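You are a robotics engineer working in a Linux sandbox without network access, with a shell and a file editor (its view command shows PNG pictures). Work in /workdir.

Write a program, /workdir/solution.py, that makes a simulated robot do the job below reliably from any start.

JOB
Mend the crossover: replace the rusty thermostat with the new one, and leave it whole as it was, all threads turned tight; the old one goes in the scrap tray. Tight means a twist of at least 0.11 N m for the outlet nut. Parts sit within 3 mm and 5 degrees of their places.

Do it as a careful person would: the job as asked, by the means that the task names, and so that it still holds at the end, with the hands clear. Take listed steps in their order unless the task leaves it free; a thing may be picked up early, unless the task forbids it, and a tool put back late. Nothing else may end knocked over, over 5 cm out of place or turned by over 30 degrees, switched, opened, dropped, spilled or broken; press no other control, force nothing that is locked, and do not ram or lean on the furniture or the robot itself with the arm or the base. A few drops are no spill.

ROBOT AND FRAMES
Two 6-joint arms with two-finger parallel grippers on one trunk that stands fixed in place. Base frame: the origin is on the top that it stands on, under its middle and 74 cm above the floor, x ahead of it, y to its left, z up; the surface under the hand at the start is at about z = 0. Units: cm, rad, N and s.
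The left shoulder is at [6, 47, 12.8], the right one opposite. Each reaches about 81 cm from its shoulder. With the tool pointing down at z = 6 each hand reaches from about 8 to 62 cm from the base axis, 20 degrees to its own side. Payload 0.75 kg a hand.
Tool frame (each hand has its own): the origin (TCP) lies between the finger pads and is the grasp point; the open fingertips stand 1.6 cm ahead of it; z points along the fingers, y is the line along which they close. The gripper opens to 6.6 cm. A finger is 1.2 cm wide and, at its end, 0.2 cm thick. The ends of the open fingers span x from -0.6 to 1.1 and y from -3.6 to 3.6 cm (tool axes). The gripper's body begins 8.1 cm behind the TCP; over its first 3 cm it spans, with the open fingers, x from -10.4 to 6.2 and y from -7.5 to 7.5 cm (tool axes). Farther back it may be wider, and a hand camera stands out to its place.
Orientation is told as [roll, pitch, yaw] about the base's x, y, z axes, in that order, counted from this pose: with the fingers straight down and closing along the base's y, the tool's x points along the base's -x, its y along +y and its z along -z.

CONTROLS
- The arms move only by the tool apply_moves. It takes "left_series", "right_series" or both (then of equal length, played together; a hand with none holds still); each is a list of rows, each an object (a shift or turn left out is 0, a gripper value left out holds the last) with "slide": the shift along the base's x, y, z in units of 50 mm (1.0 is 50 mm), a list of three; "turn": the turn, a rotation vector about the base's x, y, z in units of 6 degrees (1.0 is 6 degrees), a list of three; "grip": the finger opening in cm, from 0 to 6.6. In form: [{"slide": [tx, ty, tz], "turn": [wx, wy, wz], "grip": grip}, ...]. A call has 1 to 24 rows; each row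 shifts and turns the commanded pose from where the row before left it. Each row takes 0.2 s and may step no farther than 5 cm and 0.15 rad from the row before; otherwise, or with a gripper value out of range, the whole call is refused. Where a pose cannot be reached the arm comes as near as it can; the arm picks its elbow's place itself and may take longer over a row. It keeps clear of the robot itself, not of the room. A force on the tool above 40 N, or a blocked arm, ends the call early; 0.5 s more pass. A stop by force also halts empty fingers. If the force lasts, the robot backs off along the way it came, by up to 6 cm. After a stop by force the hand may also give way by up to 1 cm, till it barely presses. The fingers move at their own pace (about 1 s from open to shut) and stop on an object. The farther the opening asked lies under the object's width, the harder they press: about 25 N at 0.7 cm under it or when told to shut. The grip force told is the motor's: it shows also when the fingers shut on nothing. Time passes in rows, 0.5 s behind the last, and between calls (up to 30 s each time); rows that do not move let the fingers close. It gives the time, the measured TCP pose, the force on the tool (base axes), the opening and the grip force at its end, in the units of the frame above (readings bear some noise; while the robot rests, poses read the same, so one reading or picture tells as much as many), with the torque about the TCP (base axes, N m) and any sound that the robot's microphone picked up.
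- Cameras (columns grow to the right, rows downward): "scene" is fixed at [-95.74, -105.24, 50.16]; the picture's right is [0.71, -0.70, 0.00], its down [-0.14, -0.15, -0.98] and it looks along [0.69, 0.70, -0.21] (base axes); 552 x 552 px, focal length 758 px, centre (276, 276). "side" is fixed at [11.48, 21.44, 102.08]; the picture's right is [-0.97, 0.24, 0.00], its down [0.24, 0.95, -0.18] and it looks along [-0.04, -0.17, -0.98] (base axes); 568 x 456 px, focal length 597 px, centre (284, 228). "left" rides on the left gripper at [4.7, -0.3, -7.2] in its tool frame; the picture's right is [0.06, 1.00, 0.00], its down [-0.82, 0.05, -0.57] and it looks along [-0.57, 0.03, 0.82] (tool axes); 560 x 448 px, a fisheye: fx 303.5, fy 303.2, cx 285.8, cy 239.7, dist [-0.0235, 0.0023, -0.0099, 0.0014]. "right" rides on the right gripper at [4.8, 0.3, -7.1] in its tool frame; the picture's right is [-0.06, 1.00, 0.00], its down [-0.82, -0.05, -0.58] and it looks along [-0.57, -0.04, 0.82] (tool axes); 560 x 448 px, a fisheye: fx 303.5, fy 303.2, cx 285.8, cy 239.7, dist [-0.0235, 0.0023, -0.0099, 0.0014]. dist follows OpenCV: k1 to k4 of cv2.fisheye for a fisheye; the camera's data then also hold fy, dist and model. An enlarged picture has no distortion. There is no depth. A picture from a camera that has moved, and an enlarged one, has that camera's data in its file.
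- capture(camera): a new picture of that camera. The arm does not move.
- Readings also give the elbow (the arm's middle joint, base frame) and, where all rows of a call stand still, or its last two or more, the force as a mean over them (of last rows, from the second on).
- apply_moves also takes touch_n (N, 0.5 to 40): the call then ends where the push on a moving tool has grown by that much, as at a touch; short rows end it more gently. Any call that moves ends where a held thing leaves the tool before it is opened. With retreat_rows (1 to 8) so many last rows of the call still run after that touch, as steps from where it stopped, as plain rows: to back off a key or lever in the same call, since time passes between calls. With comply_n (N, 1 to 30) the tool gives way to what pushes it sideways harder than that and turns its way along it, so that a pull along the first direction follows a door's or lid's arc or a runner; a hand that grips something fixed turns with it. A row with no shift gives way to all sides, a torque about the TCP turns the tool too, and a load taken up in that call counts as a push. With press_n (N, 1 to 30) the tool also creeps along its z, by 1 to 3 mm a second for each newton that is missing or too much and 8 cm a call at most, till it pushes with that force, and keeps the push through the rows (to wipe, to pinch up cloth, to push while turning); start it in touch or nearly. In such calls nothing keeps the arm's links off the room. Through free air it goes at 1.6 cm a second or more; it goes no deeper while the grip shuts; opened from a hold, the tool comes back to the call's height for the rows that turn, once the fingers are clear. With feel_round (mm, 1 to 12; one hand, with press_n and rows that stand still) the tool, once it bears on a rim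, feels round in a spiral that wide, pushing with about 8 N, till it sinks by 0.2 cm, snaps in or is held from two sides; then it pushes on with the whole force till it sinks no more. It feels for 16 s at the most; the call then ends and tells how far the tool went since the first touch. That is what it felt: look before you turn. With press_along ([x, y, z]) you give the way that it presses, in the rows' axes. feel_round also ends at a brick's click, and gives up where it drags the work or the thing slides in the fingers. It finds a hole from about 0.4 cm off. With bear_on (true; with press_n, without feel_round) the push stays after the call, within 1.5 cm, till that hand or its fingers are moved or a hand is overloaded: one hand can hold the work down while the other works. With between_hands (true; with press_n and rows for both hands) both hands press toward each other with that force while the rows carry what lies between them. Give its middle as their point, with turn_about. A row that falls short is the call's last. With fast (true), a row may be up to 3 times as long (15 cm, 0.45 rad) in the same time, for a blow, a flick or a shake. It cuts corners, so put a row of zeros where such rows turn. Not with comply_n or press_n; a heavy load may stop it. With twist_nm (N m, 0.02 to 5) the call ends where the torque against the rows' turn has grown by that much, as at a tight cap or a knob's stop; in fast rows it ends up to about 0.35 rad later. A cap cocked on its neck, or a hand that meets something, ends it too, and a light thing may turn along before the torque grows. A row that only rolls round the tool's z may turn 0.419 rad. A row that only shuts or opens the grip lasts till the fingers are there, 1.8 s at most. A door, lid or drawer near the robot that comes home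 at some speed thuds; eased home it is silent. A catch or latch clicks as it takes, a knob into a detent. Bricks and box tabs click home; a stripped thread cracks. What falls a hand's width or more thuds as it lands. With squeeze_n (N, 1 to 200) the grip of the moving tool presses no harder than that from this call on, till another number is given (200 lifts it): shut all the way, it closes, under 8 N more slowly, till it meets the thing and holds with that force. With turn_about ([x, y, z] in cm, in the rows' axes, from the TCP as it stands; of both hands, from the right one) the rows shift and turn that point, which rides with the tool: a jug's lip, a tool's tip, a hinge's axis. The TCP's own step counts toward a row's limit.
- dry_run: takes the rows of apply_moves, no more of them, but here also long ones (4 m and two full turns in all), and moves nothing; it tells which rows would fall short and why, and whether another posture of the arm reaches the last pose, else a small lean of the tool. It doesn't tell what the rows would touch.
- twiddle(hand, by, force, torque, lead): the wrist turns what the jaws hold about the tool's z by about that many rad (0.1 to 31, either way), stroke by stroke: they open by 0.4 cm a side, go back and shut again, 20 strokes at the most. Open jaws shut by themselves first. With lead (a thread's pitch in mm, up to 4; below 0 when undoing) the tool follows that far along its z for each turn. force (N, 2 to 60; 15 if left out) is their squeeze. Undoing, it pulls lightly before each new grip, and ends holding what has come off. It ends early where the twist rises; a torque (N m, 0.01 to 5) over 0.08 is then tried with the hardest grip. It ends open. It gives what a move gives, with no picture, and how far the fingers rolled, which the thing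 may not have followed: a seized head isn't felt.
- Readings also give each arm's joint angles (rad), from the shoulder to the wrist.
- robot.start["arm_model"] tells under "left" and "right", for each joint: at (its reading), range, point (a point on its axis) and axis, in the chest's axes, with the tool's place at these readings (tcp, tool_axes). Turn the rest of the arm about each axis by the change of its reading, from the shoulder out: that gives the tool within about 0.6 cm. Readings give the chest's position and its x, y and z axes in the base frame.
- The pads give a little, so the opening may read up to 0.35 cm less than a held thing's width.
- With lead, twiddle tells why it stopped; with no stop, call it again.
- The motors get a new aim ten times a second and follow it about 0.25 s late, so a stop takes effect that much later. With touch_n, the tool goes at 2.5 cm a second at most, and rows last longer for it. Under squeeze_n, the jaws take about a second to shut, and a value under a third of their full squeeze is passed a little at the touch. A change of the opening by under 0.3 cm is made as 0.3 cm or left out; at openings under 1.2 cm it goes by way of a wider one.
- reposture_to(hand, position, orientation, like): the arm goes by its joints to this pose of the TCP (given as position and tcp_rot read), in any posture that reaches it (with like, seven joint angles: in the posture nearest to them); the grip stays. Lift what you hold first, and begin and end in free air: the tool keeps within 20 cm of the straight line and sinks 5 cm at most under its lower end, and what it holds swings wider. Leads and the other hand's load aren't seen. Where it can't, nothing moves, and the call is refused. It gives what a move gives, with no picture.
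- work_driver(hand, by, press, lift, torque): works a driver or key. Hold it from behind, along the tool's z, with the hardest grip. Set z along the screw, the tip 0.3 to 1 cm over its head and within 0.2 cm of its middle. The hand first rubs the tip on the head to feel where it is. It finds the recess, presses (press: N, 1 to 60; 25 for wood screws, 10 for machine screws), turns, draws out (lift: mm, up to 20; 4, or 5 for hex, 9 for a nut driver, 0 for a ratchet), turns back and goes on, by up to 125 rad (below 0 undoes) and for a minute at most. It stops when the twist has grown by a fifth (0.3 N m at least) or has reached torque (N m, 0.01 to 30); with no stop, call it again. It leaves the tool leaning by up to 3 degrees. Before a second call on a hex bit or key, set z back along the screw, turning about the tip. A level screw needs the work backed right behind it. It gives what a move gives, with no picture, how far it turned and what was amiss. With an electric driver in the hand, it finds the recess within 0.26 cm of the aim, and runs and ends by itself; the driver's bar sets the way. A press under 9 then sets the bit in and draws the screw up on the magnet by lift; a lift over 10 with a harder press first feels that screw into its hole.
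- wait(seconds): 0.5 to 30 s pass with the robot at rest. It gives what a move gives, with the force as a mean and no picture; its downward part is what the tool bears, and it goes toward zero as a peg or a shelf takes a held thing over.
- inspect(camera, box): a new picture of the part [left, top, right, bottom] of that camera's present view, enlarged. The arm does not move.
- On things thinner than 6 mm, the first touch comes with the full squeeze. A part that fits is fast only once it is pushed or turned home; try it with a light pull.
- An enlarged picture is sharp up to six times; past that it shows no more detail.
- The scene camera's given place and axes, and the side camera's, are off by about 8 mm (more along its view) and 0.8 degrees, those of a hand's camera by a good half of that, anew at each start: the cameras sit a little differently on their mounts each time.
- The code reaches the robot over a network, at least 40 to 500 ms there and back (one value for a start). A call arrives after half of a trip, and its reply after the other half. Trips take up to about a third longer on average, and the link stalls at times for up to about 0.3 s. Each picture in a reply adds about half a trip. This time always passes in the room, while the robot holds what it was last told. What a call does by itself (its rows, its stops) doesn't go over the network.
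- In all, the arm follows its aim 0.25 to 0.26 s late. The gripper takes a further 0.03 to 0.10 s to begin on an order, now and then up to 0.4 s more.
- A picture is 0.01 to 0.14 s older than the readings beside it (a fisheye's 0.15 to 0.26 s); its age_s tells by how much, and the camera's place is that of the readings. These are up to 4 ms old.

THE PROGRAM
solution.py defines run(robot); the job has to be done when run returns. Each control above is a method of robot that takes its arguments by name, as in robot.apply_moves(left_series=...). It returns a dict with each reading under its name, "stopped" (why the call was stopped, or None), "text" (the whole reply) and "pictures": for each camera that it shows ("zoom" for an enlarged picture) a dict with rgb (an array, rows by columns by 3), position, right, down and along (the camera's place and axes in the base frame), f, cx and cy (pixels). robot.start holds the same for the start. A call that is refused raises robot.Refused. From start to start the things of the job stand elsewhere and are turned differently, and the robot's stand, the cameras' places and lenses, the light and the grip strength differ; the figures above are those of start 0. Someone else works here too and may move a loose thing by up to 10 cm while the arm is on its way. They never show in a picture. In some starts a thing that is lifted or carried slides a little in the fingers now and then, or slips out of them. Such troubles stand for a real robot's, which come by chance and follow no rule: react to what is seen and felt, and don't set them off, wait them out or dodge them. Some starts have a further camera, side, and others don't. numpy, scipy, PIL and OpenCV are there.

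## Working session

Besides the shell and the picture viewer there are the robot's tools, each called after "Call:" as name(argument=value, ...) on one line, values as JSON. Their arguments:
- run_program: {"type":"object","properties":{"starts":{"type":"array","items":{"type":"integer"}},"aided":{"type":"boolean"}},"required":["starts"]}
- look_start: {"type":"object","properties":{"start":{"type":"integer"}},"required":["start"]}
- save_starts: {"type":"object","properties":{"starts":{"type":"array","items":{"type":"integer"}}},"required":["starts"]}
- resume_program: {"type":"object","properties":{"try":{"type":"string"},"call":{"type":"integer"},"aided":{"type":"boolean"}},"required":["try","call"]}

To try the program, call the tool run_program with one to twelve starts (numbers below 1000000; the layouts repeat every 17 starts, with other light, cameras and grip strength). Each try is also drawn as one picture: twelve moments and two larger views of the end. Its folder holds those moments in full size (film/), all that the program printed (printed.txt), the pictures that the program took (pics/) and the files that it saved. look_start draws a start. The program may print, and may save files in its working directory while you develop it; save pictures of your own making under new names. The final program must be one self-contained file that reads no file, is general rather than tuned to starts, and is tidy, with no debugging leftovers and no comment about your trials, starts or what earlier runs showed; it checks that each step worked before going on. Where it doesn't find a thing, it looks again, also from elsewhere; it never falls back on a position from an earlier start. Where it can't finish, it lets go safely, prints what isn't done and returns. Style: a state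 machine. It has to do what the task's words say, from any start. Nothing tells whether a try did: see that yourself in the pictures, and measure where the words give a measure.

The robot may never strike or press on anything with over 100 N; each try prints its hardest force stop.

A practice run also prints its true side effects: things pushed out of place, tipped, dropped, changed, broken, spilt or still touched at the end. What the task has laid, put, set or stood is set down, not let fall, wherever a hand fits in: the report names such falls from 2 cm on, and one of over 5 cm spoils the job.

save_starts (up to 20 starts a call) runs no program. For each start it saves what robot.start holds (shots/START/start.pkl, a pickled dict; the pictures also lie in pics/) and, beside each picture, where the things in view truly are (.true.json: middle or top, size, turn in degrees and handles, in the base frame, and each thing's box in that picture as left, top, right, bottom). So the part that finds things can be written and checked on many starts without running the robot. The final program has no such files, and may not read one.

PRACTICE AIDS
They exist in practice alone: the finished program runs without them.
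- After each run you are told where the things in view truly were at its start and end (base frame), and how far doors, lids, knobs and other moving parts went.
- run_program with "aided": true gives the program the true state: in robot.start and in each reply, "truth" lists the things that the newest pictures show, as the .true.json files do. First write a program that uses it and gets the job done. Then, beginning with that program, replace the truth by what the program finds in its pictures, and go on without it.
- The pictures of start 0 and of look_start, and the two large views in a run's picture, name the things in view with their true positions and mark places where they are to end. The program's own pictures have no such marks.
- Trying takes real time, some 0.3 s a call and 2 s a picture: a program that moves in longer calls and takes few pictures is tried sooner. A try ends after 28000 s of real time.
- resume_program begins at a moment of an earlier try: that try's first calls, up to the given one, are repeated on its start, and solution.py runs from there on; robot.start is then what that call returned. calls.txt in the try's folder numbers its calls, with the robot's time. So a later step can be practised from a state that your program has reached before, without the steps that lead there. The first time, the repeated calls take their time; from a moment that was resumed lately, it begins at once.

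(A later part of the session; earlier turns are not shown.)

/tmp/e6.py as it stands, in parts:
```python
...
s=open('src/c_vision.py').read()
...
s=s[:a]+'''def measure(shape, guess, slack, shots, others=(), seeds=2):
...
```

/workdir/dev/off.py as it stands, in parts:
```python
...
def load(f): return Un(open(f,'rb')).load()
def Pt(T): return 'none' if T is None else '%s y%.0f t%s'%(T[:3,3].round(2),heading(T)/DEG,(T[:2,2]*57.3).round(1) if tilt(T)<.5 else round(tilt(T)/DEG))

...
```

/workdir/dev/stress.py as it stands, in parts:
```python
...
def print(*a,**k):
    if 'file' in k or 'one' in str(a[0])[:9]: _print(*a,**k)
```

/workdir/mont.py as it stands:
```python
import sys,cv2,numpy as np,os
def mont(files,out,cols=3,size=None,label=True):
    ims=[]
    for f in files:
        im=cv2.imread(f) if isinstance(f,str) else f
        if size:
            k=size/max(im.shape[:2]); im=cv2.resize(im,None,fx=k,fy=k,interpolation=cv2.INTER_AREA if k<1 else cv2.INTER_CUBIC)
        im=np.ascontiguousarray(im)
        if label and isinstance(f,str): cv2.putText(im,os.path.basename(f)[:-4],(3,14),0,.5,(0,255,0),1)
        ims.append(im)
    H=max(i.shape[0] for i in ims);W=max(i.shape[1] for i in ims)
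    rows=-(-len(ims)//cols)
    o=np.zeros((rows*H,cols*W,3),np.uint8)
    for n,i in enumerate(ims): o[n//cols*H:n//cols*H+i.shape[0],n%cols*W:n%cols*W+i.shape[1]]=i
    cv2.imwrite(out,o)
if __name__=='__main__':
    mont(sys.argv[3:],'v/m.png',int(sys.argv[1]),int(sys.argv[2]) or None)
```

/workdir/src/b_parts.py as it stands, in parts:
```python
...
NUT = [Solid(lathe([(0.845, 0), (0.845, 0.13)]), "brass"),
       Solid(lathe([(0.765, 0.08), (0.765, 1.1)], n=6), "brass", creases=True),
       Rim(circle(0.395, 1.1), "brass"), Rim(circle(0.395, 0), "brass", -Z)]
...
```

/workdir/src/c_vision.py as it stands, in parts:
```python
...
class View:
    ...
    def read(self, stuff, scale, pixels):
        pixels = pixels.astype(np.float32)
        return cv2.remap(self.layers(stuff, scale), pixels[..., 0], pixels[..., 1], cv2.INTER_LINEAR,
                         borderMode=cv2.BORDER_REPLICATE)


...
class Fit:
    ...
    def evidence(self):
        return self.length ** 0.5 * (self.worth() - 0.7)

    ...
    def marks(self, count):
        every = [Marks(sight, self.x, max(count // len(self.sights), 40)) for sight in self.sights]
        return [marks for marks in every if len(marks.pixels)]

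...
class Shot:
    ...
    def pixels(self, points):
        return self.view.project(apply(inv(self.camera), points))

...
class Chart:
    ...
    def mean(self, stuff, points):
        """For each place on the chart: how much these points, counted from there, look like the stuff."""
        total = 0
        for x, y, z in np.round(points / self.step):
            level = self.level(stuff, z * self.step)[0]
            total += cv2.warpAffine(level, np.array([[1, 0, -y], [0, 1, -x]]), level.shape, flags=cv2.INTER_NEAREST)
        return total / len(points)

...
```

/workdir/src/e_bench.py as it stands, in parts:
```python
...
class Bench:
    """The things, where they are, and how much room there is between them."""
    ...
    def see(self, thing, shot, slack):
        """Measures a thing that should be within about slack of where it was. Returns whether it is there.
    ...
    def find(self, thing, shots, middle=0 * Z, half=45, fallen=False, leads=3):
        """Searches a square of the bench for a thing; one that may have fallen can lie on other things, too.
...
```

```bash
cd /workdir && cat dev/hook.py dev/stress.py dev/off.py dev/tr.sh dev/lg.sh dev/ed.py; bash dev/tr.sh 042_start164 | tail -30 | cut -c1-220
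```

```text
# ---- dev logging
import pickle,io,traceback,json
np.set_printoptions(precision=2,suppress=True,linewidth=200); cv2.setNumThreads(1)
class Rec:
    def __init__(s,robot,first=0):
        s.r=robot; s.start=robot.start; s.Refused=robot.Refused; s.n=first; s.out=open('dev.txt','w'); s.last=dict(robot.start); s.truth=robot.start.get('truth'); s.W=None
    def __getattr__(s,name):
        def f(**k):
            r=getattr(s.r,name)(**k); s.n+=name!='dry_run'; s.last.update(r)
            if r.get('truth'): s.truth=r['truth']
            if r['stopped']: say('!STOP',name,r['stopped'])
            for line in r['text'].split('\n'):
                if name not in('capture','inspect') and not line.startswith(('t:','left_','right_','chest','stops so','left joints','right joints')) and not (r['stopped'] and r['stopped'][:20] in line): say('!TEXT',line)
            return r
        return f
def say(*a): print('[%d %.0f]'%(REC.n,REC.last.get('t',0)),*a,file=REC.out,flush=True)
def Pt(T): return 'none' if T is None else '%s y%.0f t%s'%(T[:3,3].round(2),heading(T)/DEG,(T[:2,2]*57.3).round(1) if tilt(T)<.5 else round(tilt(T)/DEG))
def tru(thing):
    if REC.W is None or not REC.truth: return ''
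    c=[t for t in REC.truth if thing.name[:9] in t['name'] and 'centre' in t]
    if not c or thing.pose is None: return ''
    t=min(c,key=lambda t:norm(apply(inv(REC.W),t['centre'])-thing.pose[:3,3])); p=apply(inv(REC.W),t['centre'])
    return '| T (%.1f %.1f %.1f) y%.0f t%s'%(p[0],p[1],t['foot_top_z'][0]-REC.W[2,3],wrap(t['yaw']*DEG-heading(REC.W))/DEG,t.get('tilt'))
def wrapm(cls,name):
    def deco(g):
        f=getattr(cls,name)
        def h(*a,**k): return g(f,*a,**k)
        h.__name__=name; setattr(cls,name,h)
    return deco
LAST={}; SHORT={eval(k):k.lower() for k in "SEATED THREADED ASKEW ASTRAY HELD LOOSE SCRAPPED LOST".split()}
_measure=measure
def measure(*a,**k):
    LAST['fit']=f=_measure(*a,**k); return f
def draw(fit,name,k=2):
    ms=fit.marks(500*len(fit.sights))
    if not ms: return
    m=ms[-1]; im=cv2.resize(m.view.rgb[:,:,::-1].astype(np.uint8),None,fx=k,fy=k,interpolation=cv2.INTER_CUBIC); d,c=m.edges(2)
    for p,g in zip(m.pixels,(np.abs(d)<1.2)&(c>.3)): cv2.circle(im,tuple(np.round(((p+.5)*k-.5)*8).astype(int)),5,(0,255,0) if g else (255,0,255),-1,cv2.LINE_AA,3)
    c=((m.pixels.min(0)+m.pixels.max(0))/2*k).astype(int); r=int(max(np.ptp(m.pixels,axis=0).max()*k*.65,110))
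    os.makedirs('o',exist_ok=True); cv2.imwrite('o/%04d_%s.jpg'%(REC.n,name),im[max(c[1]-r,0):c[1]+r,max(c[0]-r,0):c[0]+r])
@wrapm(View,'__init__')
def _(f,v,*p): f(v,*p); v.picture=p
View.__reduce__=lambda v:(View,v.picture)
class Pk(pickle.Pickler):
    def persistent_id(s,o):
        if isinstance(o,Rec): return 'REC'
        if isinstance(o,type) and globals().get(o.__name__) is o: return o.__name__
        if type(o) is list:
            for k in ('NUT','RING','OUTLET','TRAY','HOLDER','LEAFLET','MAST','CROSSOVER','RUSTY','SHINY'):
                if globals().get(k) is o: return k
            for k in (-1,1):
                if FINGERS[k] is o: return 'FINGERS[%d]'%k
class Un(pickle.Unpickler):
    def persistent_load(s,k): return eval(k)
def dump(o,name):
    os.makedirs('s',exist_ok=True)
    with open('s/%04d_%s.pkl'%(REC.n,name),'wb') as f: Pk(f).dump(o)
@wrapm(Bench,'see')
def _(f,b,thing,shots,slack,*a):
    if SAVE: dump((b,thing,shots,slack),'see')
    ok=f(b,thing,shots,slack,*a); fit=LAST['fit']; draw(fit,thing.name[:3])
    say('   see' if ok else '!  UNSEEN',thing.name[:5],SHORT[thing.place],Pt(thing.pose if ok else fit.pose),'m%.2f l%.2f'%(fit.match,fit.likeness),('H%s'%(inv(thing.arm.pose@TIP)@thing.pose)[:3,3] if thing.place==HELD else ''),tru(thing)); return ok
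@wrapm(Bench,'find')
def _(f,b,thing,shots,*a,**k):
    a=a+tuple(k.values())
    if len(shots)!=6 or thing is b.new: dump((b,thing,shots,a),'find')
    t=time.process_time(); ok=f(b,thing,shots,*a); say('   find',thing.name[:5],ok,Pt(thing.pose) if ok else [l[0].round() for l in thing.leads],'%.0fs'%(time.process_time()-t),tru(thing)); return ok
@wrapm(Arm,'locate')
def _(f,a,*k):
    P=a.pose; ok=f(a,*k); d=between(P@TIP,a.pose@TIP); say('      loc',a.name[0],int(ok),'tip',tip_of(a.pose),'d',d[:3],(d[3:]/DEG).round(1)); return ok
@wrapm(Arm,'grip')
def _(f,a,*k):
    f(a,*k)
    if k[0]==0: say('     grip',a.name[0],a.width,a.squeeze,'tip',tip_of(a.pose))
@wrapm(Arm,'roll')
def _(f,a,*k):
    f(a,*k)
    if a.shut: say('      roll %.0f w %.2f lag %.2f tq %.2f'%(k[0]/DEG,a.width,abs(a.aim[5]-a.q[5])/DEG,a.torque),tip_of(a.pose))
@wrapm(Arm,'sink')
def _(f,a,d):
    p=tip_of(a.pose); F=np.array(REC.last[a.name+'_contact_force']); f(a,d); say('      sink %.2f'%d,tip_of(a.pose)-p,'F',F.round().astype(int),np.round(REC.last[a.name+'_contact_force']).astype(int))
@wrapm(Arm,'shift')
def _(f,a,j,ax,p,g):
    q=a.q; t=np.linalg.lstsq(a.levers(p)[np.ix_(ax,j)],(g-apply(a.pose,p))[ax],rcond=0.05)[0]; f(a,j,ax,p,g)
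    print(json.dumps(dict(n=REC.n,arm=a.name,j=j,t=(t/DEG).round(3).tolist(),got=((a.q-q)/DEG).round(3).tolist(),q=q.round(3).tolist(),shut=a.shut)),file=open('shift.txt','a'))
@wrapm(Arm,'anchor')
def _(f,a):
    p=tip_of(a.pose); f(a)
    if norm(tip_of(a.pose)-p)>0.15: say('!anchor moved',tip_of(a.pose)-p)
@wrapm(Arm,'align')
def _(f,a,p,g,*k):
    n=REC.n; f(a,p,g,*k); say('      align',REC.n-n,(apply(a.pose,p)-g))
@wrapm(Job,'next_state')
def _(f,job): dump((job,REC.W),'job'); return f(job)
@wrapm(Job,'enter')
def _(f,job,state,thing):
    say('#',state.__name__,getattr(thing,'name',''),job.tries[state,thing],'cpu %.0f'%time.process_time())
    try: f(job,state,thing)
    except Exception as e: say('!TROUBLE',repr(e)[:300],[x.name for x in traceback.extract_tb(e.__traceback__) if len(x.name)>1][1:]); raise
SAVE=True
def run(robot):
    global REC
    if RESUME:
        REC=Rec(robot,int(RESUME[1])); job,REC.W=Un(open('/workdir/runs/%s/s/%04d_job.pkl'%(RESUME[0],REC.n),'rb')).load(); job.tries=Counter()
        for a in job.arms: a.__dict__.setdefault('mishaps',[])
        for t,u in zip(sorted(job.bench.things,key=lambda t:t.name),sorted(Bench().things,key=lambda t:t.name)):
            for k,v in vars(u).items():
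                if k not in ('place','pose','arm','held','turns','seat','leads'): setattr(t,k,v)
    else:
        REC=Rec(robot); job=Job(REC)
        if REC.truth:
            n=[t for t in REC.truth if t['name']=='outlet nut']; c=np.mean([t['centre'] for t in n],0); REC.W=pose([c[0],c[1],np.mean(n[0]['foot_top_z'])-8.85],rot(Z*n[0]['yaw']*DEG))
    if RESUME and len(RESUME)>2: exec(open(RESUME[2]).read(),dict(globals(),job=job))
    else: job.run()
    say('# END cpu %.0f'%time.process_time())
# ---- dev stress: random drops, no screwing home
RNG=np.random.default_rng(); DROP={'n':0,'in':None}
@wrapm(Job,'lift')
def _(f,job,arm,thing):
    DROP[thing]=DROP.get(thing,0)
    DROP['in']=int(RNG.integers(6,42)) if DROP['n']<6 and DROP[thing]<2 and RNG.random()<(0.15 if thing.shape is NUT else 0.6) and tilt(thing.pose)<LYING else None
    DROP[thing]+=DROP['in'] is not None
    f(job,arm,thing)
@wrapm(Arm,'send')
def _(f,a,aims,grip=None,**k):
    if grip is not None: DROP['in']=None
    if DROP['in'] is None or not a.shut: return f(a,aims,grip,**k)
    if len(aims)<DROP['in']:
        DROP['in']-=len(aims); return f(a,aims,grip,**k)
    n,DROP['in']=DROP['in'],None; DROP['n']+=1
    f(a,aims[:n]); f(a,[a.aim],min(a.width+0.8,6.6)); f(a,[a.aim],0); a.anchored=False
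    say('!DROPPED at',tip_of(a.pose)); raise Trouble('test drop')
def screw(job,nut): nut.place=SEATED
def check(job,_): job.checked=True
Job.screw,Job.check=screw,check
_print=print
def print(*a,**k):
    if 'file' in k or 'one' in str(a[0])[:9]: _print(*a,**k)
exec(open('/workdir/dev/core.py').read())
class Rec: pass
REC=Rec()
class Un(pickle.Unpickler):
    def persistent_load(s,k): return eval(k)
def load(f): return Un(open(f,'rb')).load()
def Pt(T): return 'none' if T is None else '%s y%.0f t%s'%(T[:3,3].round(2),heading(T)/DEG,(T[:2,2]*57.3).round(1) if tilt(T)<.5 else round(tilt(T)/DEG))

_vi=View.__init__
def _i(v,p,n=None):
    v.p=p
    if n is not None: _vi(v,p,n)
View.__init__=_i
def _ss(s,d):
    s.__dict__.update(d)
    if not hasattr(s.view,'rgb'): _vi(s.view,s.view.p,np.vstack([apply(T,sh[0].core(.5,.7)) for sh,T,_ in s.fingers]))
Shot.__setstate__=_ss
#!/bin/bash
# tr.sh RUN [FROM TO]: troubles and finds
grep 'TROUBLE\|DROPPED\| find \|END' /workdir/runs/$1/dev.txt | grep -v 'test drop\|find leaf\|find scrap\|find holde' | sed 's/^\[\([0-9]*\) [0-9]*\] */\1 /; s/  */ /g; s/!TROUBLE Trouble//; s/(the readings.*one.)//; s/; the commanded.*one.)//; s/the force on the tool passed its limit at//; s/array//g' | tr -d "'" | awk -v a=${2:-0} -v b=${3:-99999} '$1>=a && $1<=b' | cut -c1-130
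#!/bin/bash
# lg.sh RUN FROM TO
grep -v ' loc ' /workdir/runs/$1/dev.txt | sed 's/^\[\([0-9]*\) [0-9]*\] */\1 /; s/  */ /g' | awk -v a=$2 -v b=$3 '$1>=a && $1<=b' | awk '$2=="roll"{printf "R%s/%s/%s ",$3,$5,$7; next} $2=="grip"{printf "G%s ",$4; next} $2=="align"{printf "a%s ",$3; next} {print}' | cut -c1-${4:-220}
def sub(f,a,b):
    f='/workdir/'+(f if '/' in f else [x for x in __import__('glob').glob('src/%s_*.py'%f)][0]); s=open(f).read(); assert s.count(a)==1,(f,s.count(a),a); open(f,'w').write(s.replace(a,b))
290 find rusty True [-0.19 -0.05 4.89] y-1 t[0.5 0.6] 3s | T (-0.8 -11.1 -1.3) y-62 t129
303 (the jaws did not close on the rusty thermostat) [take]
315 find rusty True [ 0.09 -0.15 4.87] y6 t[-2.1 2.9] 3s | T (-0.8 -11.1 -1.3) y-62 t129
326 (the jaws did not close on the rusty thermostat) [take]
336 find rusty True [ 0.13 -13.01 3.4 ] y-58 t129 14s | T (-0.8 -11.1 -1.3) y-62 t129
336 (no hand can get at the rusty thermostat) [take, grasp, best]
344 find rusty True [ 0.15 -12.87 3.53] y-65 t128 12s | T (-0.8 -11.1 -1.3) y-62 t129
344 (no hand can get at the rusty thermostat) [take, grasp, best]
352 find rusty True [ 0.22 -12.83 3.28] y32 t131 11s | T (-0.8 -11.1 -1.3) y-62 t129
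352 (no hand can get at the rusty thermostat) [take, grasp, best]
363 find rusty True [-1.7 -9.37 -0.01] y-153 t51 18s | T (-0.8 -11.1 -1.3) y-62 t129
363 (no hand can get at the rusty thermostat) [take, grasp, best]
372 find rusty True [ -1.42 -10.38 0.98] y-156 t36 18s | T (-0.8 -11.1 -1.3) y-62 t129
372 (no hand can get at the rusty thermostat) [take, grasp, best]
379 find rusty True [ 0.18 -12.89 3.54] y-67 t129 12s | T (-0.8 -11.1 -1.3) y-62 t129
379 (no hand can get at the rusty thermostat) [take, grasp, best]
389 find rusty True [ -0.01 -12.79 1.27] y17 t39 24s | T (-0.8 -11.1 -1.3) y-62 t129
389 (no hand can get at the rusty thermostat) [take, grasp, best]
400 find rusty True [ 0.21 -12.87 3.58] y-66 t129 12s | T (-0.8 -11.1 -1.3) y-62 t129
400 (no hand can get at the rusty thermostat) [take, grasp, best]
411 find rusty True [ -1.38 -10.3 0.86] y25 t35 25s | T (-0.8 -11.1 -1.3) y-62 t129
411 (no hand can get at the rusty thermostat) [take, grasp, best]
417 find rusty True [ 0.25 -12.56 1.23] y-145 t38 22s | T (-0.8 -11.1 -1.3) y-62 t129
417 (no hand can get at the rusty thermostat) [take, grasp, best]
422 find rusty True [ 0.22 -12.86 3.48] y179 t129 12s | T (-0.8 -11.1 -1.3) y-62 t129
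422 (no hand can get at the rusty thermostat) [take, grasp, best]
428 find rusty True [ 0.22 -12.59 1.06] y34 t38 27s | T (-0.8 -11.1 -1.3) y-62 t129
428 (no hand can get at the rusty thermostat) [take, grasp, best]
434 find rusty True [ -1.37 -10.24 0.84] y-153 t35 27s | T (-0.8 -11.1 -1.3) y-62 t129
438 # END cpu 339
```

```bash
cd /workdir && sed -n 292,337p src/c_vision.py; sed -n 1,58p src/d_arm.py; ls runs/042_start164/s | grep find; ls runs/042_start164/pics | awk -F_ '$1>=280 && $1<=340' | tr '\n' ' '; cat dev/t22.py | head -40
```

```text
                pixels = shot.pixels(self.grid.reshape(-1, 3) + z * Z).reshape(len(self.grid), -1, 2).astype(np.float32)
                total += cv2.remap(np.dstack([mask * shot.view.stuff[stuff], mask]), pixels, None, cv2.INTER_LINEAR)
            self.levels[stuff, z] = total[..., 0] / (total[..., 1] + 0.2), total[..., 1]
        return self.levels[stuff, z]

    def mean(self, stuff, points):
        """For each place on the chart: how much these points, counted from there, look like the stuff."""
        total = 0
        for x, y, z in np.round(points / self.step):
            level = self.level(stuff, z * self.step)[0]
            total += cv2.warpAffine(level, np.array([[1, 0, -y], [0, 1, -x]]), level.shape, flags=cv2.INTER_NEAREST)
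        return total / len(points)

    def scores(self, shape, lies):
        """How well the part, lying in each of these ways, has its own stuff inside and the bench around it."""
        probes = {}
        for solid in solids(shape):
            if solid.shown and solid.stuff:
                probes.setdefault(solid.stuff, []).append(solid.core(self.step, 0.85))
        probes = {stuff: scattered(np.vstack(points), 24) for stuff, points in probes.items()}
        wires = np.vstack([solid.wires(self.step) for solid in solids(shape) if solid.shown])
        for T in lies:
            inside = np.prod([self.mean(stuff, apply(T, points)) for stuff, points in probes.items()], 0) ** (1 / len(probes))
            points = apply(T, wires)
            sides = ConvexHull(points[:, :2]).equations
            outside = points[:, :2] @ sides[:, :2].T + sides[:, 2]
            points[:, :2] += sides[outside.argmax(1), :2] * (self.step + 0.03 * np.ptp(points[:, :2]))
            around = scattered(points[outside.max(1) > -0.1], 20)
            grounds = {"bench", "wood"} if shape[0].stuff == "metal" else {"bench", "wood", "metal", "black", "red"} - {shape[0].stuff}
            ground = np.minimum(sum(self.mean(stuff, around) * (1 if stuff == "bench" else 0.6) for stuff in grounds), 1)
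            yield inside * (0.5 + 1.5 * ground - 0.5 * self.mean(shape[0].stuff, around))

    def places(self, shape, lies, count, possible=1.0):
        """The likeliest places of a part that lies in one of these ways, each with the poses that it may have there."""
        lies = [pose(-apply(T, shape[0].middle) * [1, 1, 0]) @ T for T in lies]
        scores = np.array(list(self.scores(shape, lies)), np.float32) * possible
        best = scores.max(0)
        for rank in range(1, count + 1):
            i, j = np.unravel_index(best.argmax(), best.shape)
            if best[i, j] < 0.2:
                return
            apart = np.linalg.norm(self.grid - self.grid[i, j], axis=2) / self.step
            near, points = scores[:, apart < 3], self.grid[apart < 3]
            likeliest = np.argsort(-near.max(1))[:56 // rank]
            yield [pose(points[near[k].argmax()]) @ lies[k] for k in likeliest if near[k].max() > 0.6 * best[i, j]]
            best[apart < 6] = 0


# ---------------------------------------------------------------- one arm and its camera

JOINTS = [0, 1, 3, 4, 5, 6]
DOWN = np.diag([-1.0, 1.0, -1.0])
TIP = pose((0, 0, TIP_Z))
OPEN = 6.6


class Trouble(Exception):
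    """A step did not work; the state machine looks again and decides how to go on."""


def hand_at(tip, yaw, pitch=0.0):
    """The tool pose whose axis passes the fingertips at tip; its camera looks along yaw, and down by pitch more."""
    return pose(tip, rot(Z * yaw) @ rot(Y * pitch) @ DOWN) @ inv(TIP)


def fingers(width):
    return [(FINGERS[side], pose((0, side * width / 2, 0))) for side in (-1, 1)]


def tip_of(T):
    return apply(T, TIP[:3, 3])


def told_pose(picture):
    axes = np.c_[picture["right"], picture["down"], picture["along"]]
    return pose(picture["position"], Rotation.from_matrix(axes).as_matrix())


class Arm:
    """Moves a hand in the work frame.

    The joints read wrongly by degrees and stick by friction. A Kalman filter, fed by sights of the crossover,
    learns where the hand truly is; its state is the work's place (6), the joints' offsets (6), their sag (6)
    and what their coarse readings leave out (6). Each joint's aim is led by its friction.
    """

    def __init__(self, robot, name):
        self.robot, self.name = robot, name
        self.side = 1 if name == "left" else -1
        model = robot.start["arm_model"][name]
        chest = pose(robot.start["chest position"], np.array(robot.start["chest axes"]).T)
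        self.zero, self.limits = np.array(model["at"])[JOINTS], np.array(model["range"])[JOINTS]
        self.axes = unit(np.array(model["axis"])[JOINTS] @ chest[:3, :3].T)
        self.pivots = apply(chest, np.array(model["point"])[JOINTS])
        self.flange = chest @ pose(model["tcp"], Rotation.from_matrix(np.array(model["tool_axes"]).T).as_matrix())
        self.work, self.oriented = HERE, False
        self.shut, self.idle_torques = False, [0.1]
        self.mishaps = []    # the poses that it set out for and did not get to
        self.errors = np.zeros(24)
        self.doubt = np.diag(np.r_[2, 2, 0.6, 0.003, 0.003, 0.06, 0.02, 0.02, 0.03, 0.04, 0.05, 0.06,
                                   [0.02] * 6, [5e-4] * 6] ** 2)
        self.note(robot.start)
        self.aim, self.anchored, self.rows = self.q, False, 0
        self.told_mount = inv(self.chain(self.q)[0]) @ told_pose(robot.start["pictures"][name])
0030_find.pkl
0119_find.pkl
0263_find.pkl
0290_find.pkl
0315_find.pkl
0336_find.pkl
0344_find.pkl
0352_find.pkl
0363_find.pkl
0372_find.pkl
0379_find.pkl
0389_find.pkl
0400_find.pkl
0411_find.pkl
0417_find.pkl
0422_find.pkl
0428_find.pkl
0434_find.pkl
282_left.json 282_left.png 285_left.json 285_left.png 290_left.json 290_left.png 302_left.json 302_left.png 305_left.json 305_left.png 311_left.json 311_left.png 313_left.json 313_left.png 317_left.json 317_left.png 330_left.json 330_left.png 334_left.json 334_left.png 340_left.json 340_left.png exec(open('/workdir/dev/off.py').read())
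for f in sorted(glob.glob('/workdir/runs/041_start158/s/*_job.pkl')):
    n=int(f[-12:-8])
    if 200<n<245:
        job,W=load(f); b=job.bench; nut=b.nuts[0]
        print(n,[ (a.q.round(2),round(a.width,2),tip_of(a.pose).round(2),round(tilt(a.pose@pose(R=DOWN))/DEG,1)) for a in job.away], nut.turns)
        if nut.mounted:
            a,first,span=job.plan.strokes(nut,job.arms); print('    ',a.name,first/DEG,span/DEG,a.solve(job.on_flats(nut,first)).round(2))
```

```bash
cd /workdir && python3 mont.py 3 520 runs/042_start164/pics/{282,285,290,302,330,334}_left.png
```

```text
(no output)
```

View /workdir/v/m.png

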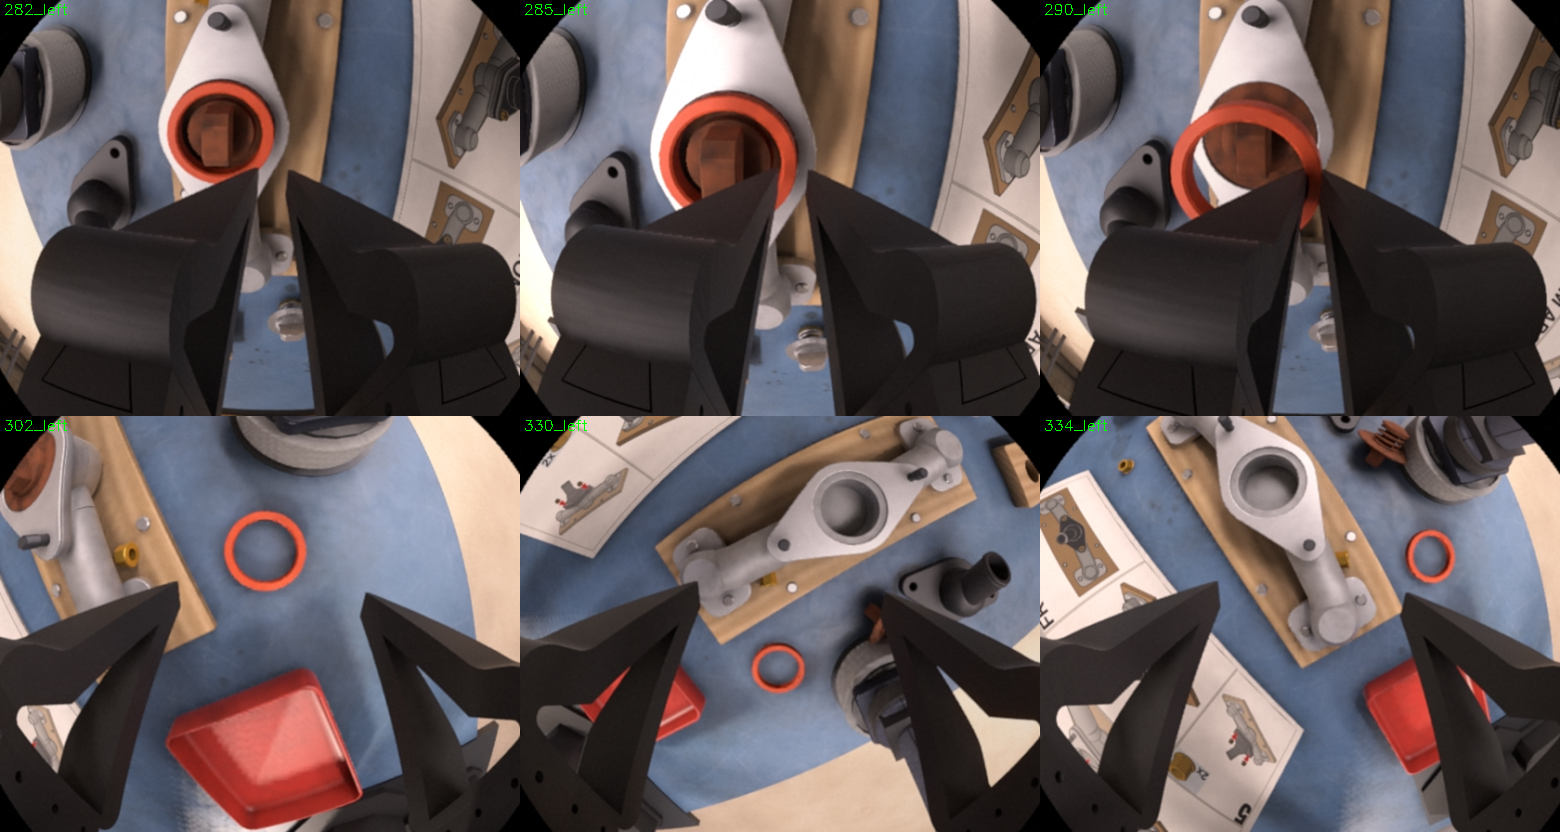

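```bash
cd /workdir && cat dev/core.py; cat > dev/t22.py <<'E'
exec(open('/workdir/dev/off.py').read())
_m=measure
ALL=[]
def measure(*a,**k):
    f=_m(*a,**k); ALL.append(f); return f
ims=[]
for n in (290,315):
    b,thing,shots,a=load('/workdir/runs/042_start164/s/%04d_find.pkl'%n)
    ALL.clear()
    print(n,a,b.find(thing,shots,*a),Pt(thing.pose))
    for f in sorted(ALL,key=lambda f:-f.evidence())[:5]: print('  ',Pt(f.pose),'m%.2f l%.2f len%.0f ev%.1f'%(f.match,f.likeness,f.length,f.evidence()))
    ims+= [s.view.rgb[:,:,::-1] for s in shots]
cv2.imwrite('/workdir/v/m.png',np.vstack([np.hstack(ims[:2]),np.hstack(ims[2:4])]))
E
python3 dev/t22.py; bash dev/lg.sh 042_start164 262 304 170
```

```text
import os
os.environ.setdefault('OMP_NUM_THREADS','1'); os.environ.setdefault('OPENBLAS_NUM_THREADS','1')
import glob,sys,pickle,time,json
sys.path.insert(0,'/workdir')
from mont import mont
for _f in sorted(glob.glob('/workdir/src/[a-z]_*.py')): exec(compile(open(_f).read(),_f,'exec'))
np.set_printoptions(precision=3,suppress=True,linewidth=200)
def overlay(fit,k=1,n=700,crop=None):
    out={}
    for m in fit.marks(n*len(fit.sights)):
        if id(m.view) not in out: out[id(m.view)]=cv2.resize(m.view.rgb[:,:,::-1].astype(np.uint8),None,fx=k,fy=k,interpolation=cv2.INTER_CUBIC)
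        im=out[id(m.view)]; d,c=m.edges(2)
        for p,g in zip(m.pixels,(np.abs(d)<1.2)&(c>.3)): cv2.circle(im,tuple(np.round(((p+.5)*k-.5)*8).astype(int)),5,(0,255,0) if g else (255,0,255),-1,cv2.LINE_AA,3)
    return list(out.values())
def toolpose(s,h): return pose(s[h+'_position'],Rotation.from_euler('xyz',s[h+'_tcp_rot']).as_matrix()@np.diag([-1.,1,-1]))
def work_true(truth):
    n=[t for t in truth if t['name']=='outlet nut']; c=np.mean([t['centre'] for t in n],0)
    return pose([c[0],c[1],np.mean(n[0]['foot_top_z'])-8.85],rot(Z*n[0]['yaw']*DEG))
290 (array([-5.588, -0.12 , 16.53 ]), np.float64(20.623330991485368), True, 0) True [-0.19 -0.05  4.89] y-1 t[0.5 0.6]
   [-0.19 -0.05  4.89] y-1 t[0.5 0.6] m0.73 l0.57 len1391 ev11.6
   [-0.18 -0.02  4.88] y-4 t[ 0.4 -0.3] m0.73 l0.56 len1395 ev11.5
   [-0.18 -0.02  4.88] y-3 t[ 0.5 -0.3] m0.73 l0.57 len1389 ev11.5
   [-0.19 -0.04  4.89] y-2 t[0.5 0.3] m0.72 l0.57 len1401 ev11.4
   [-0.18  0.04  4.9 ] y-8 t[ 0.2 -1.8] m0.72 l0.57 len1395 ev11.4
315 (array([-0.131, -0.062,  7.217]), np.float64(20.623330991485368), True, 0) True [ 0.09 -0.15  4.87] y6 t[-2.1  2.9]
   [ 0.09 -0.15  4.87] y6 t[-2.1  2.9] m0.76 l0.53 len1776 ev13.8
   [ 0.03 -0.14  4.86] y3 t[-0.6  2.5] m0.76 l0.53 len1774 ev13.7
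   [ 0.02 -0.12  4.86] y2 t[-0.2  2.2] m0.76 l0.53 len1726 ev13.6
   [-0.01 -0.13  4.86] y7 t[0.4 2.3] m0.76 l0.53 len1678 ev13.4
   [ 0.07 -0.19  4.89] y33 t[-1.5  4. ] m0.73 l0.54 len1777 ev12.5
263 find seal True [-12.66 -10.31 0.31] y-145 t[ 5. -12.] 4s 
263 # take rusty thermostat 1 cpu 66
268 see rusty seated [-0.02 0.09 4.2 ] y-1 t[ 0.1 -1.2] m0.75 l1.10 | T (0.0 0.0 4.2) y0 t0
270 see rusty seated [-0.03 0.11 4.2 ] y-1 t[ 0.3 -1.7] m0.62 l0.97 | T (0.0 0.0 4.2) y0 t0
a0 G1.2 274 see rusty held [-0.07 0.06 7.85] y-2 t[ 0.6 -0.5] m0.69 l0.96 H[0.37 0.02 3.53] | T (-0.1 0.1 7.9) y-2 t0
274 # scrap rusty thermostat 1 cpu 69
278 !DROPPED at [-5.22 -0.12 17.49]
278 !TROUBLE Trouble('test drop') ['scrap', 'travel', 'follow']
278 # recover left 1 cpu 69
281 # search rusty thermostat 1 cpu 69
290 find rusty True [-0.19 -0.05 4.89] y-1 t[0.5 0.6] 3s | T (-0.8 -11.1 -1.3) y-62 t129
290 # take rusty thermostat 2 cpu 74
295 see rusty askew [-0.06 -0.07 4.73] y1 t[-2. 0.2] m0.71 l0.54 | T (-0.8 -11.1 -1.3) y-62 t129
297 see rusty askew [-0.13 -0.07 4.64] y2 t[0. 0.2] m0.69 l0.54 | T (-0.8 -11.1 -1.3) y-62 t129
299 sink -0.18 [-0. 0.02 -0. ] F [ 1 -4 1] [ 0 3 -3]
300 sink -0.33 [0. 0. 0.] F [ 0 3 -3] [-2 4 -4]
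301 sink -0.33 [ 0.06 0.01 -0. ] F [-2 4 -4] [ 1 -5 -1]
a1 G0.0 303 !TROUBLE Trouble('the jaws did not close on the rusty thermostat') ['take']
303 # recover left 1 cpu 76
304 # search rusty thermostat 1 cpu 76[ WARN:0@5.629] global loadsave.cpp:1063 imwrite_ Unsupported depth image for selected encoder is fallbacked to CV_8U.
```

View /workdir/v/m.png

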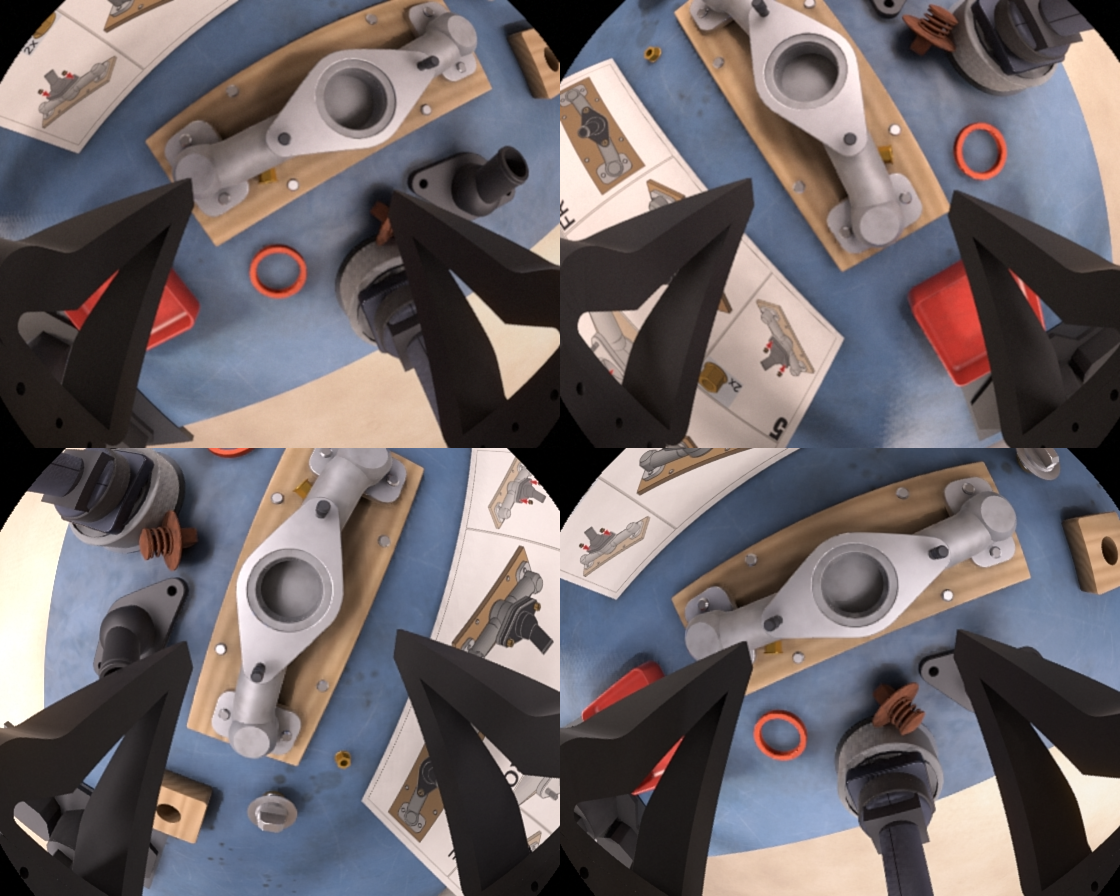

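```bash
cd /workdir && cat > dev/t23.py <<'E'
exec(open('/workdir/dev/off.py').read())
import random
_m=measure
ALL=[]
def measure(*a,**k):
    f=_m(*a,**k); ALL.append(f); return f
def fill(f):
    v=[]
    for m in f.marks(500):
        for stuff,g in m.groups.items():
            if stuff: v+=list(m.view.read(stuff,1,(m.pixels[g]-2.5*m.normal[g])[None])[0,:,3])
    return np.mean(v) if v else -1
fs=glob.glob('/workdir/runs/03[4-9]*/s/*_see.pkl')+glob.glob('/workdir/runs/04*/s/*_see.pkl'); random.seed(int(sys.argv[1])); random.shuffle(fs)
from collections import defaultdict
R=defaultdict(list); t0=time.time()
for f in fs:
    try: b,thing,shot,slack=load(f)
    except Exception as e: continue
    if thing.shape is NUT and random.random()<0.6: continue
    ok=b.see(thing,shot,slack)
    if ok: R[thing.name].append((round(float(fill(ALL[-1])),2),f[14:]))
    if time.time()-t0>240: break
for k,v in R.items():
    v.sort(); print(k,len(v),np.percentile([x[0] for x in v],[5,50]),v[:3])
E
(python3 dev/t23.py 1 > /tmp/a1 &  python3 dev/t23.py 2 > /tmp/a2; wait); cat /tmp/a1 /tmp/a2
```

```text
Traceback (most recent call last):
  File "/workdir/dev/t23.py", line 20, in <module>
    ok=b.see(thing,shot,slack)
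  File "/workdir/src/e_bench.py", line 242, in see
    middle, spread = thing.waist * Z, np.array([slack / 2, slack / 2, rising])
                     ~~~~~~~~~~~~^~~
ValueError: operands could not be broadcast together with shapes (2,) (3,) 
Traceback (most recent call last):
  File "/workdir/dev/t23.py", line 20, in <module>
    ok=b.see(thing,shot,slack)
  File "/workdir/src/e_bench.py", line 242, in see
    middle, spread = thing.waist * Z, np.array([slack / 2, slack / 2, rising])
                     ~~~~~~~~~~~~^~~
ValueError: operands could not be broadcast together with shapes (2,) (3,) 
```

```bash
cd /workdir && cat >> dev/off.py <<'E'
def fresh(b):
    for t,u in zip(sorted(b.things,key=lambda t:t.name),sorted(Bench().things,key=lambda t:t.name)):
        for k,v in vars(u).items():
            if k not in ('place','pose','arm','held','turns','seat','leads'): setattr(t,k,v)
E
sed -i 's/    ok=b.see(thing,shot,slack)/    fresh(b); ok=b.see(thing,shot,slack)/' dev/t23.py
(python3 dev/t23.py 1 > /tmp/a1 &  python3 dev/t23.py 2 > /tmp/a2; wait); cat /tmp/a1 /tmp/a2
```

```text
outlet nut 18 [0.666 0.93 ] [(0.53, '042_start162/s/0591_see.pkl'), (0.69, '042_start165/s/0185_see.pkl'), (0.75, '042_start162/s/0610_see.pkl')]
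seal ring 31 [0.915 1.   ] [(0.9, '042_start163/s/0422_see.pkl'), (0.91, '041_start157/s/0351_see.pkl'), (0.92, '038_start155/s/0241_see.pkl')]
water outlet 28 [0.907 1.   ] [(0.82, '042_start163/s/0446_see.pkl'), (0.89, '038_start154/s/0632_see.pkl'), (0.94, '038_start155/s/0337_see.pkl')]
new thermostat 20 [0.627 0.93 ] [(0.56, '038_start154/s/0293_see.pkl'), (0.63, '041_start158/s/0488_see.pkl'), (0.64, '038_start152/s/0372_see.pkl')]
rusty thermostat 11 [0.53 0.95] [(0.31, '042_start163/s/0294_see.pkl'), (0.75, '042_start162/s/0315_see.pkl'), (0.9, '041_start157/s/0263_see.pkl')]
scrap tray 3 [0.97 0.97] [(0.97, '038_start154/s/0263_see.pkl'), (0.97, '042_start166/s/0340_see.pkl'), (1.0, '041_start160/s/0279_see.pkl')]
```

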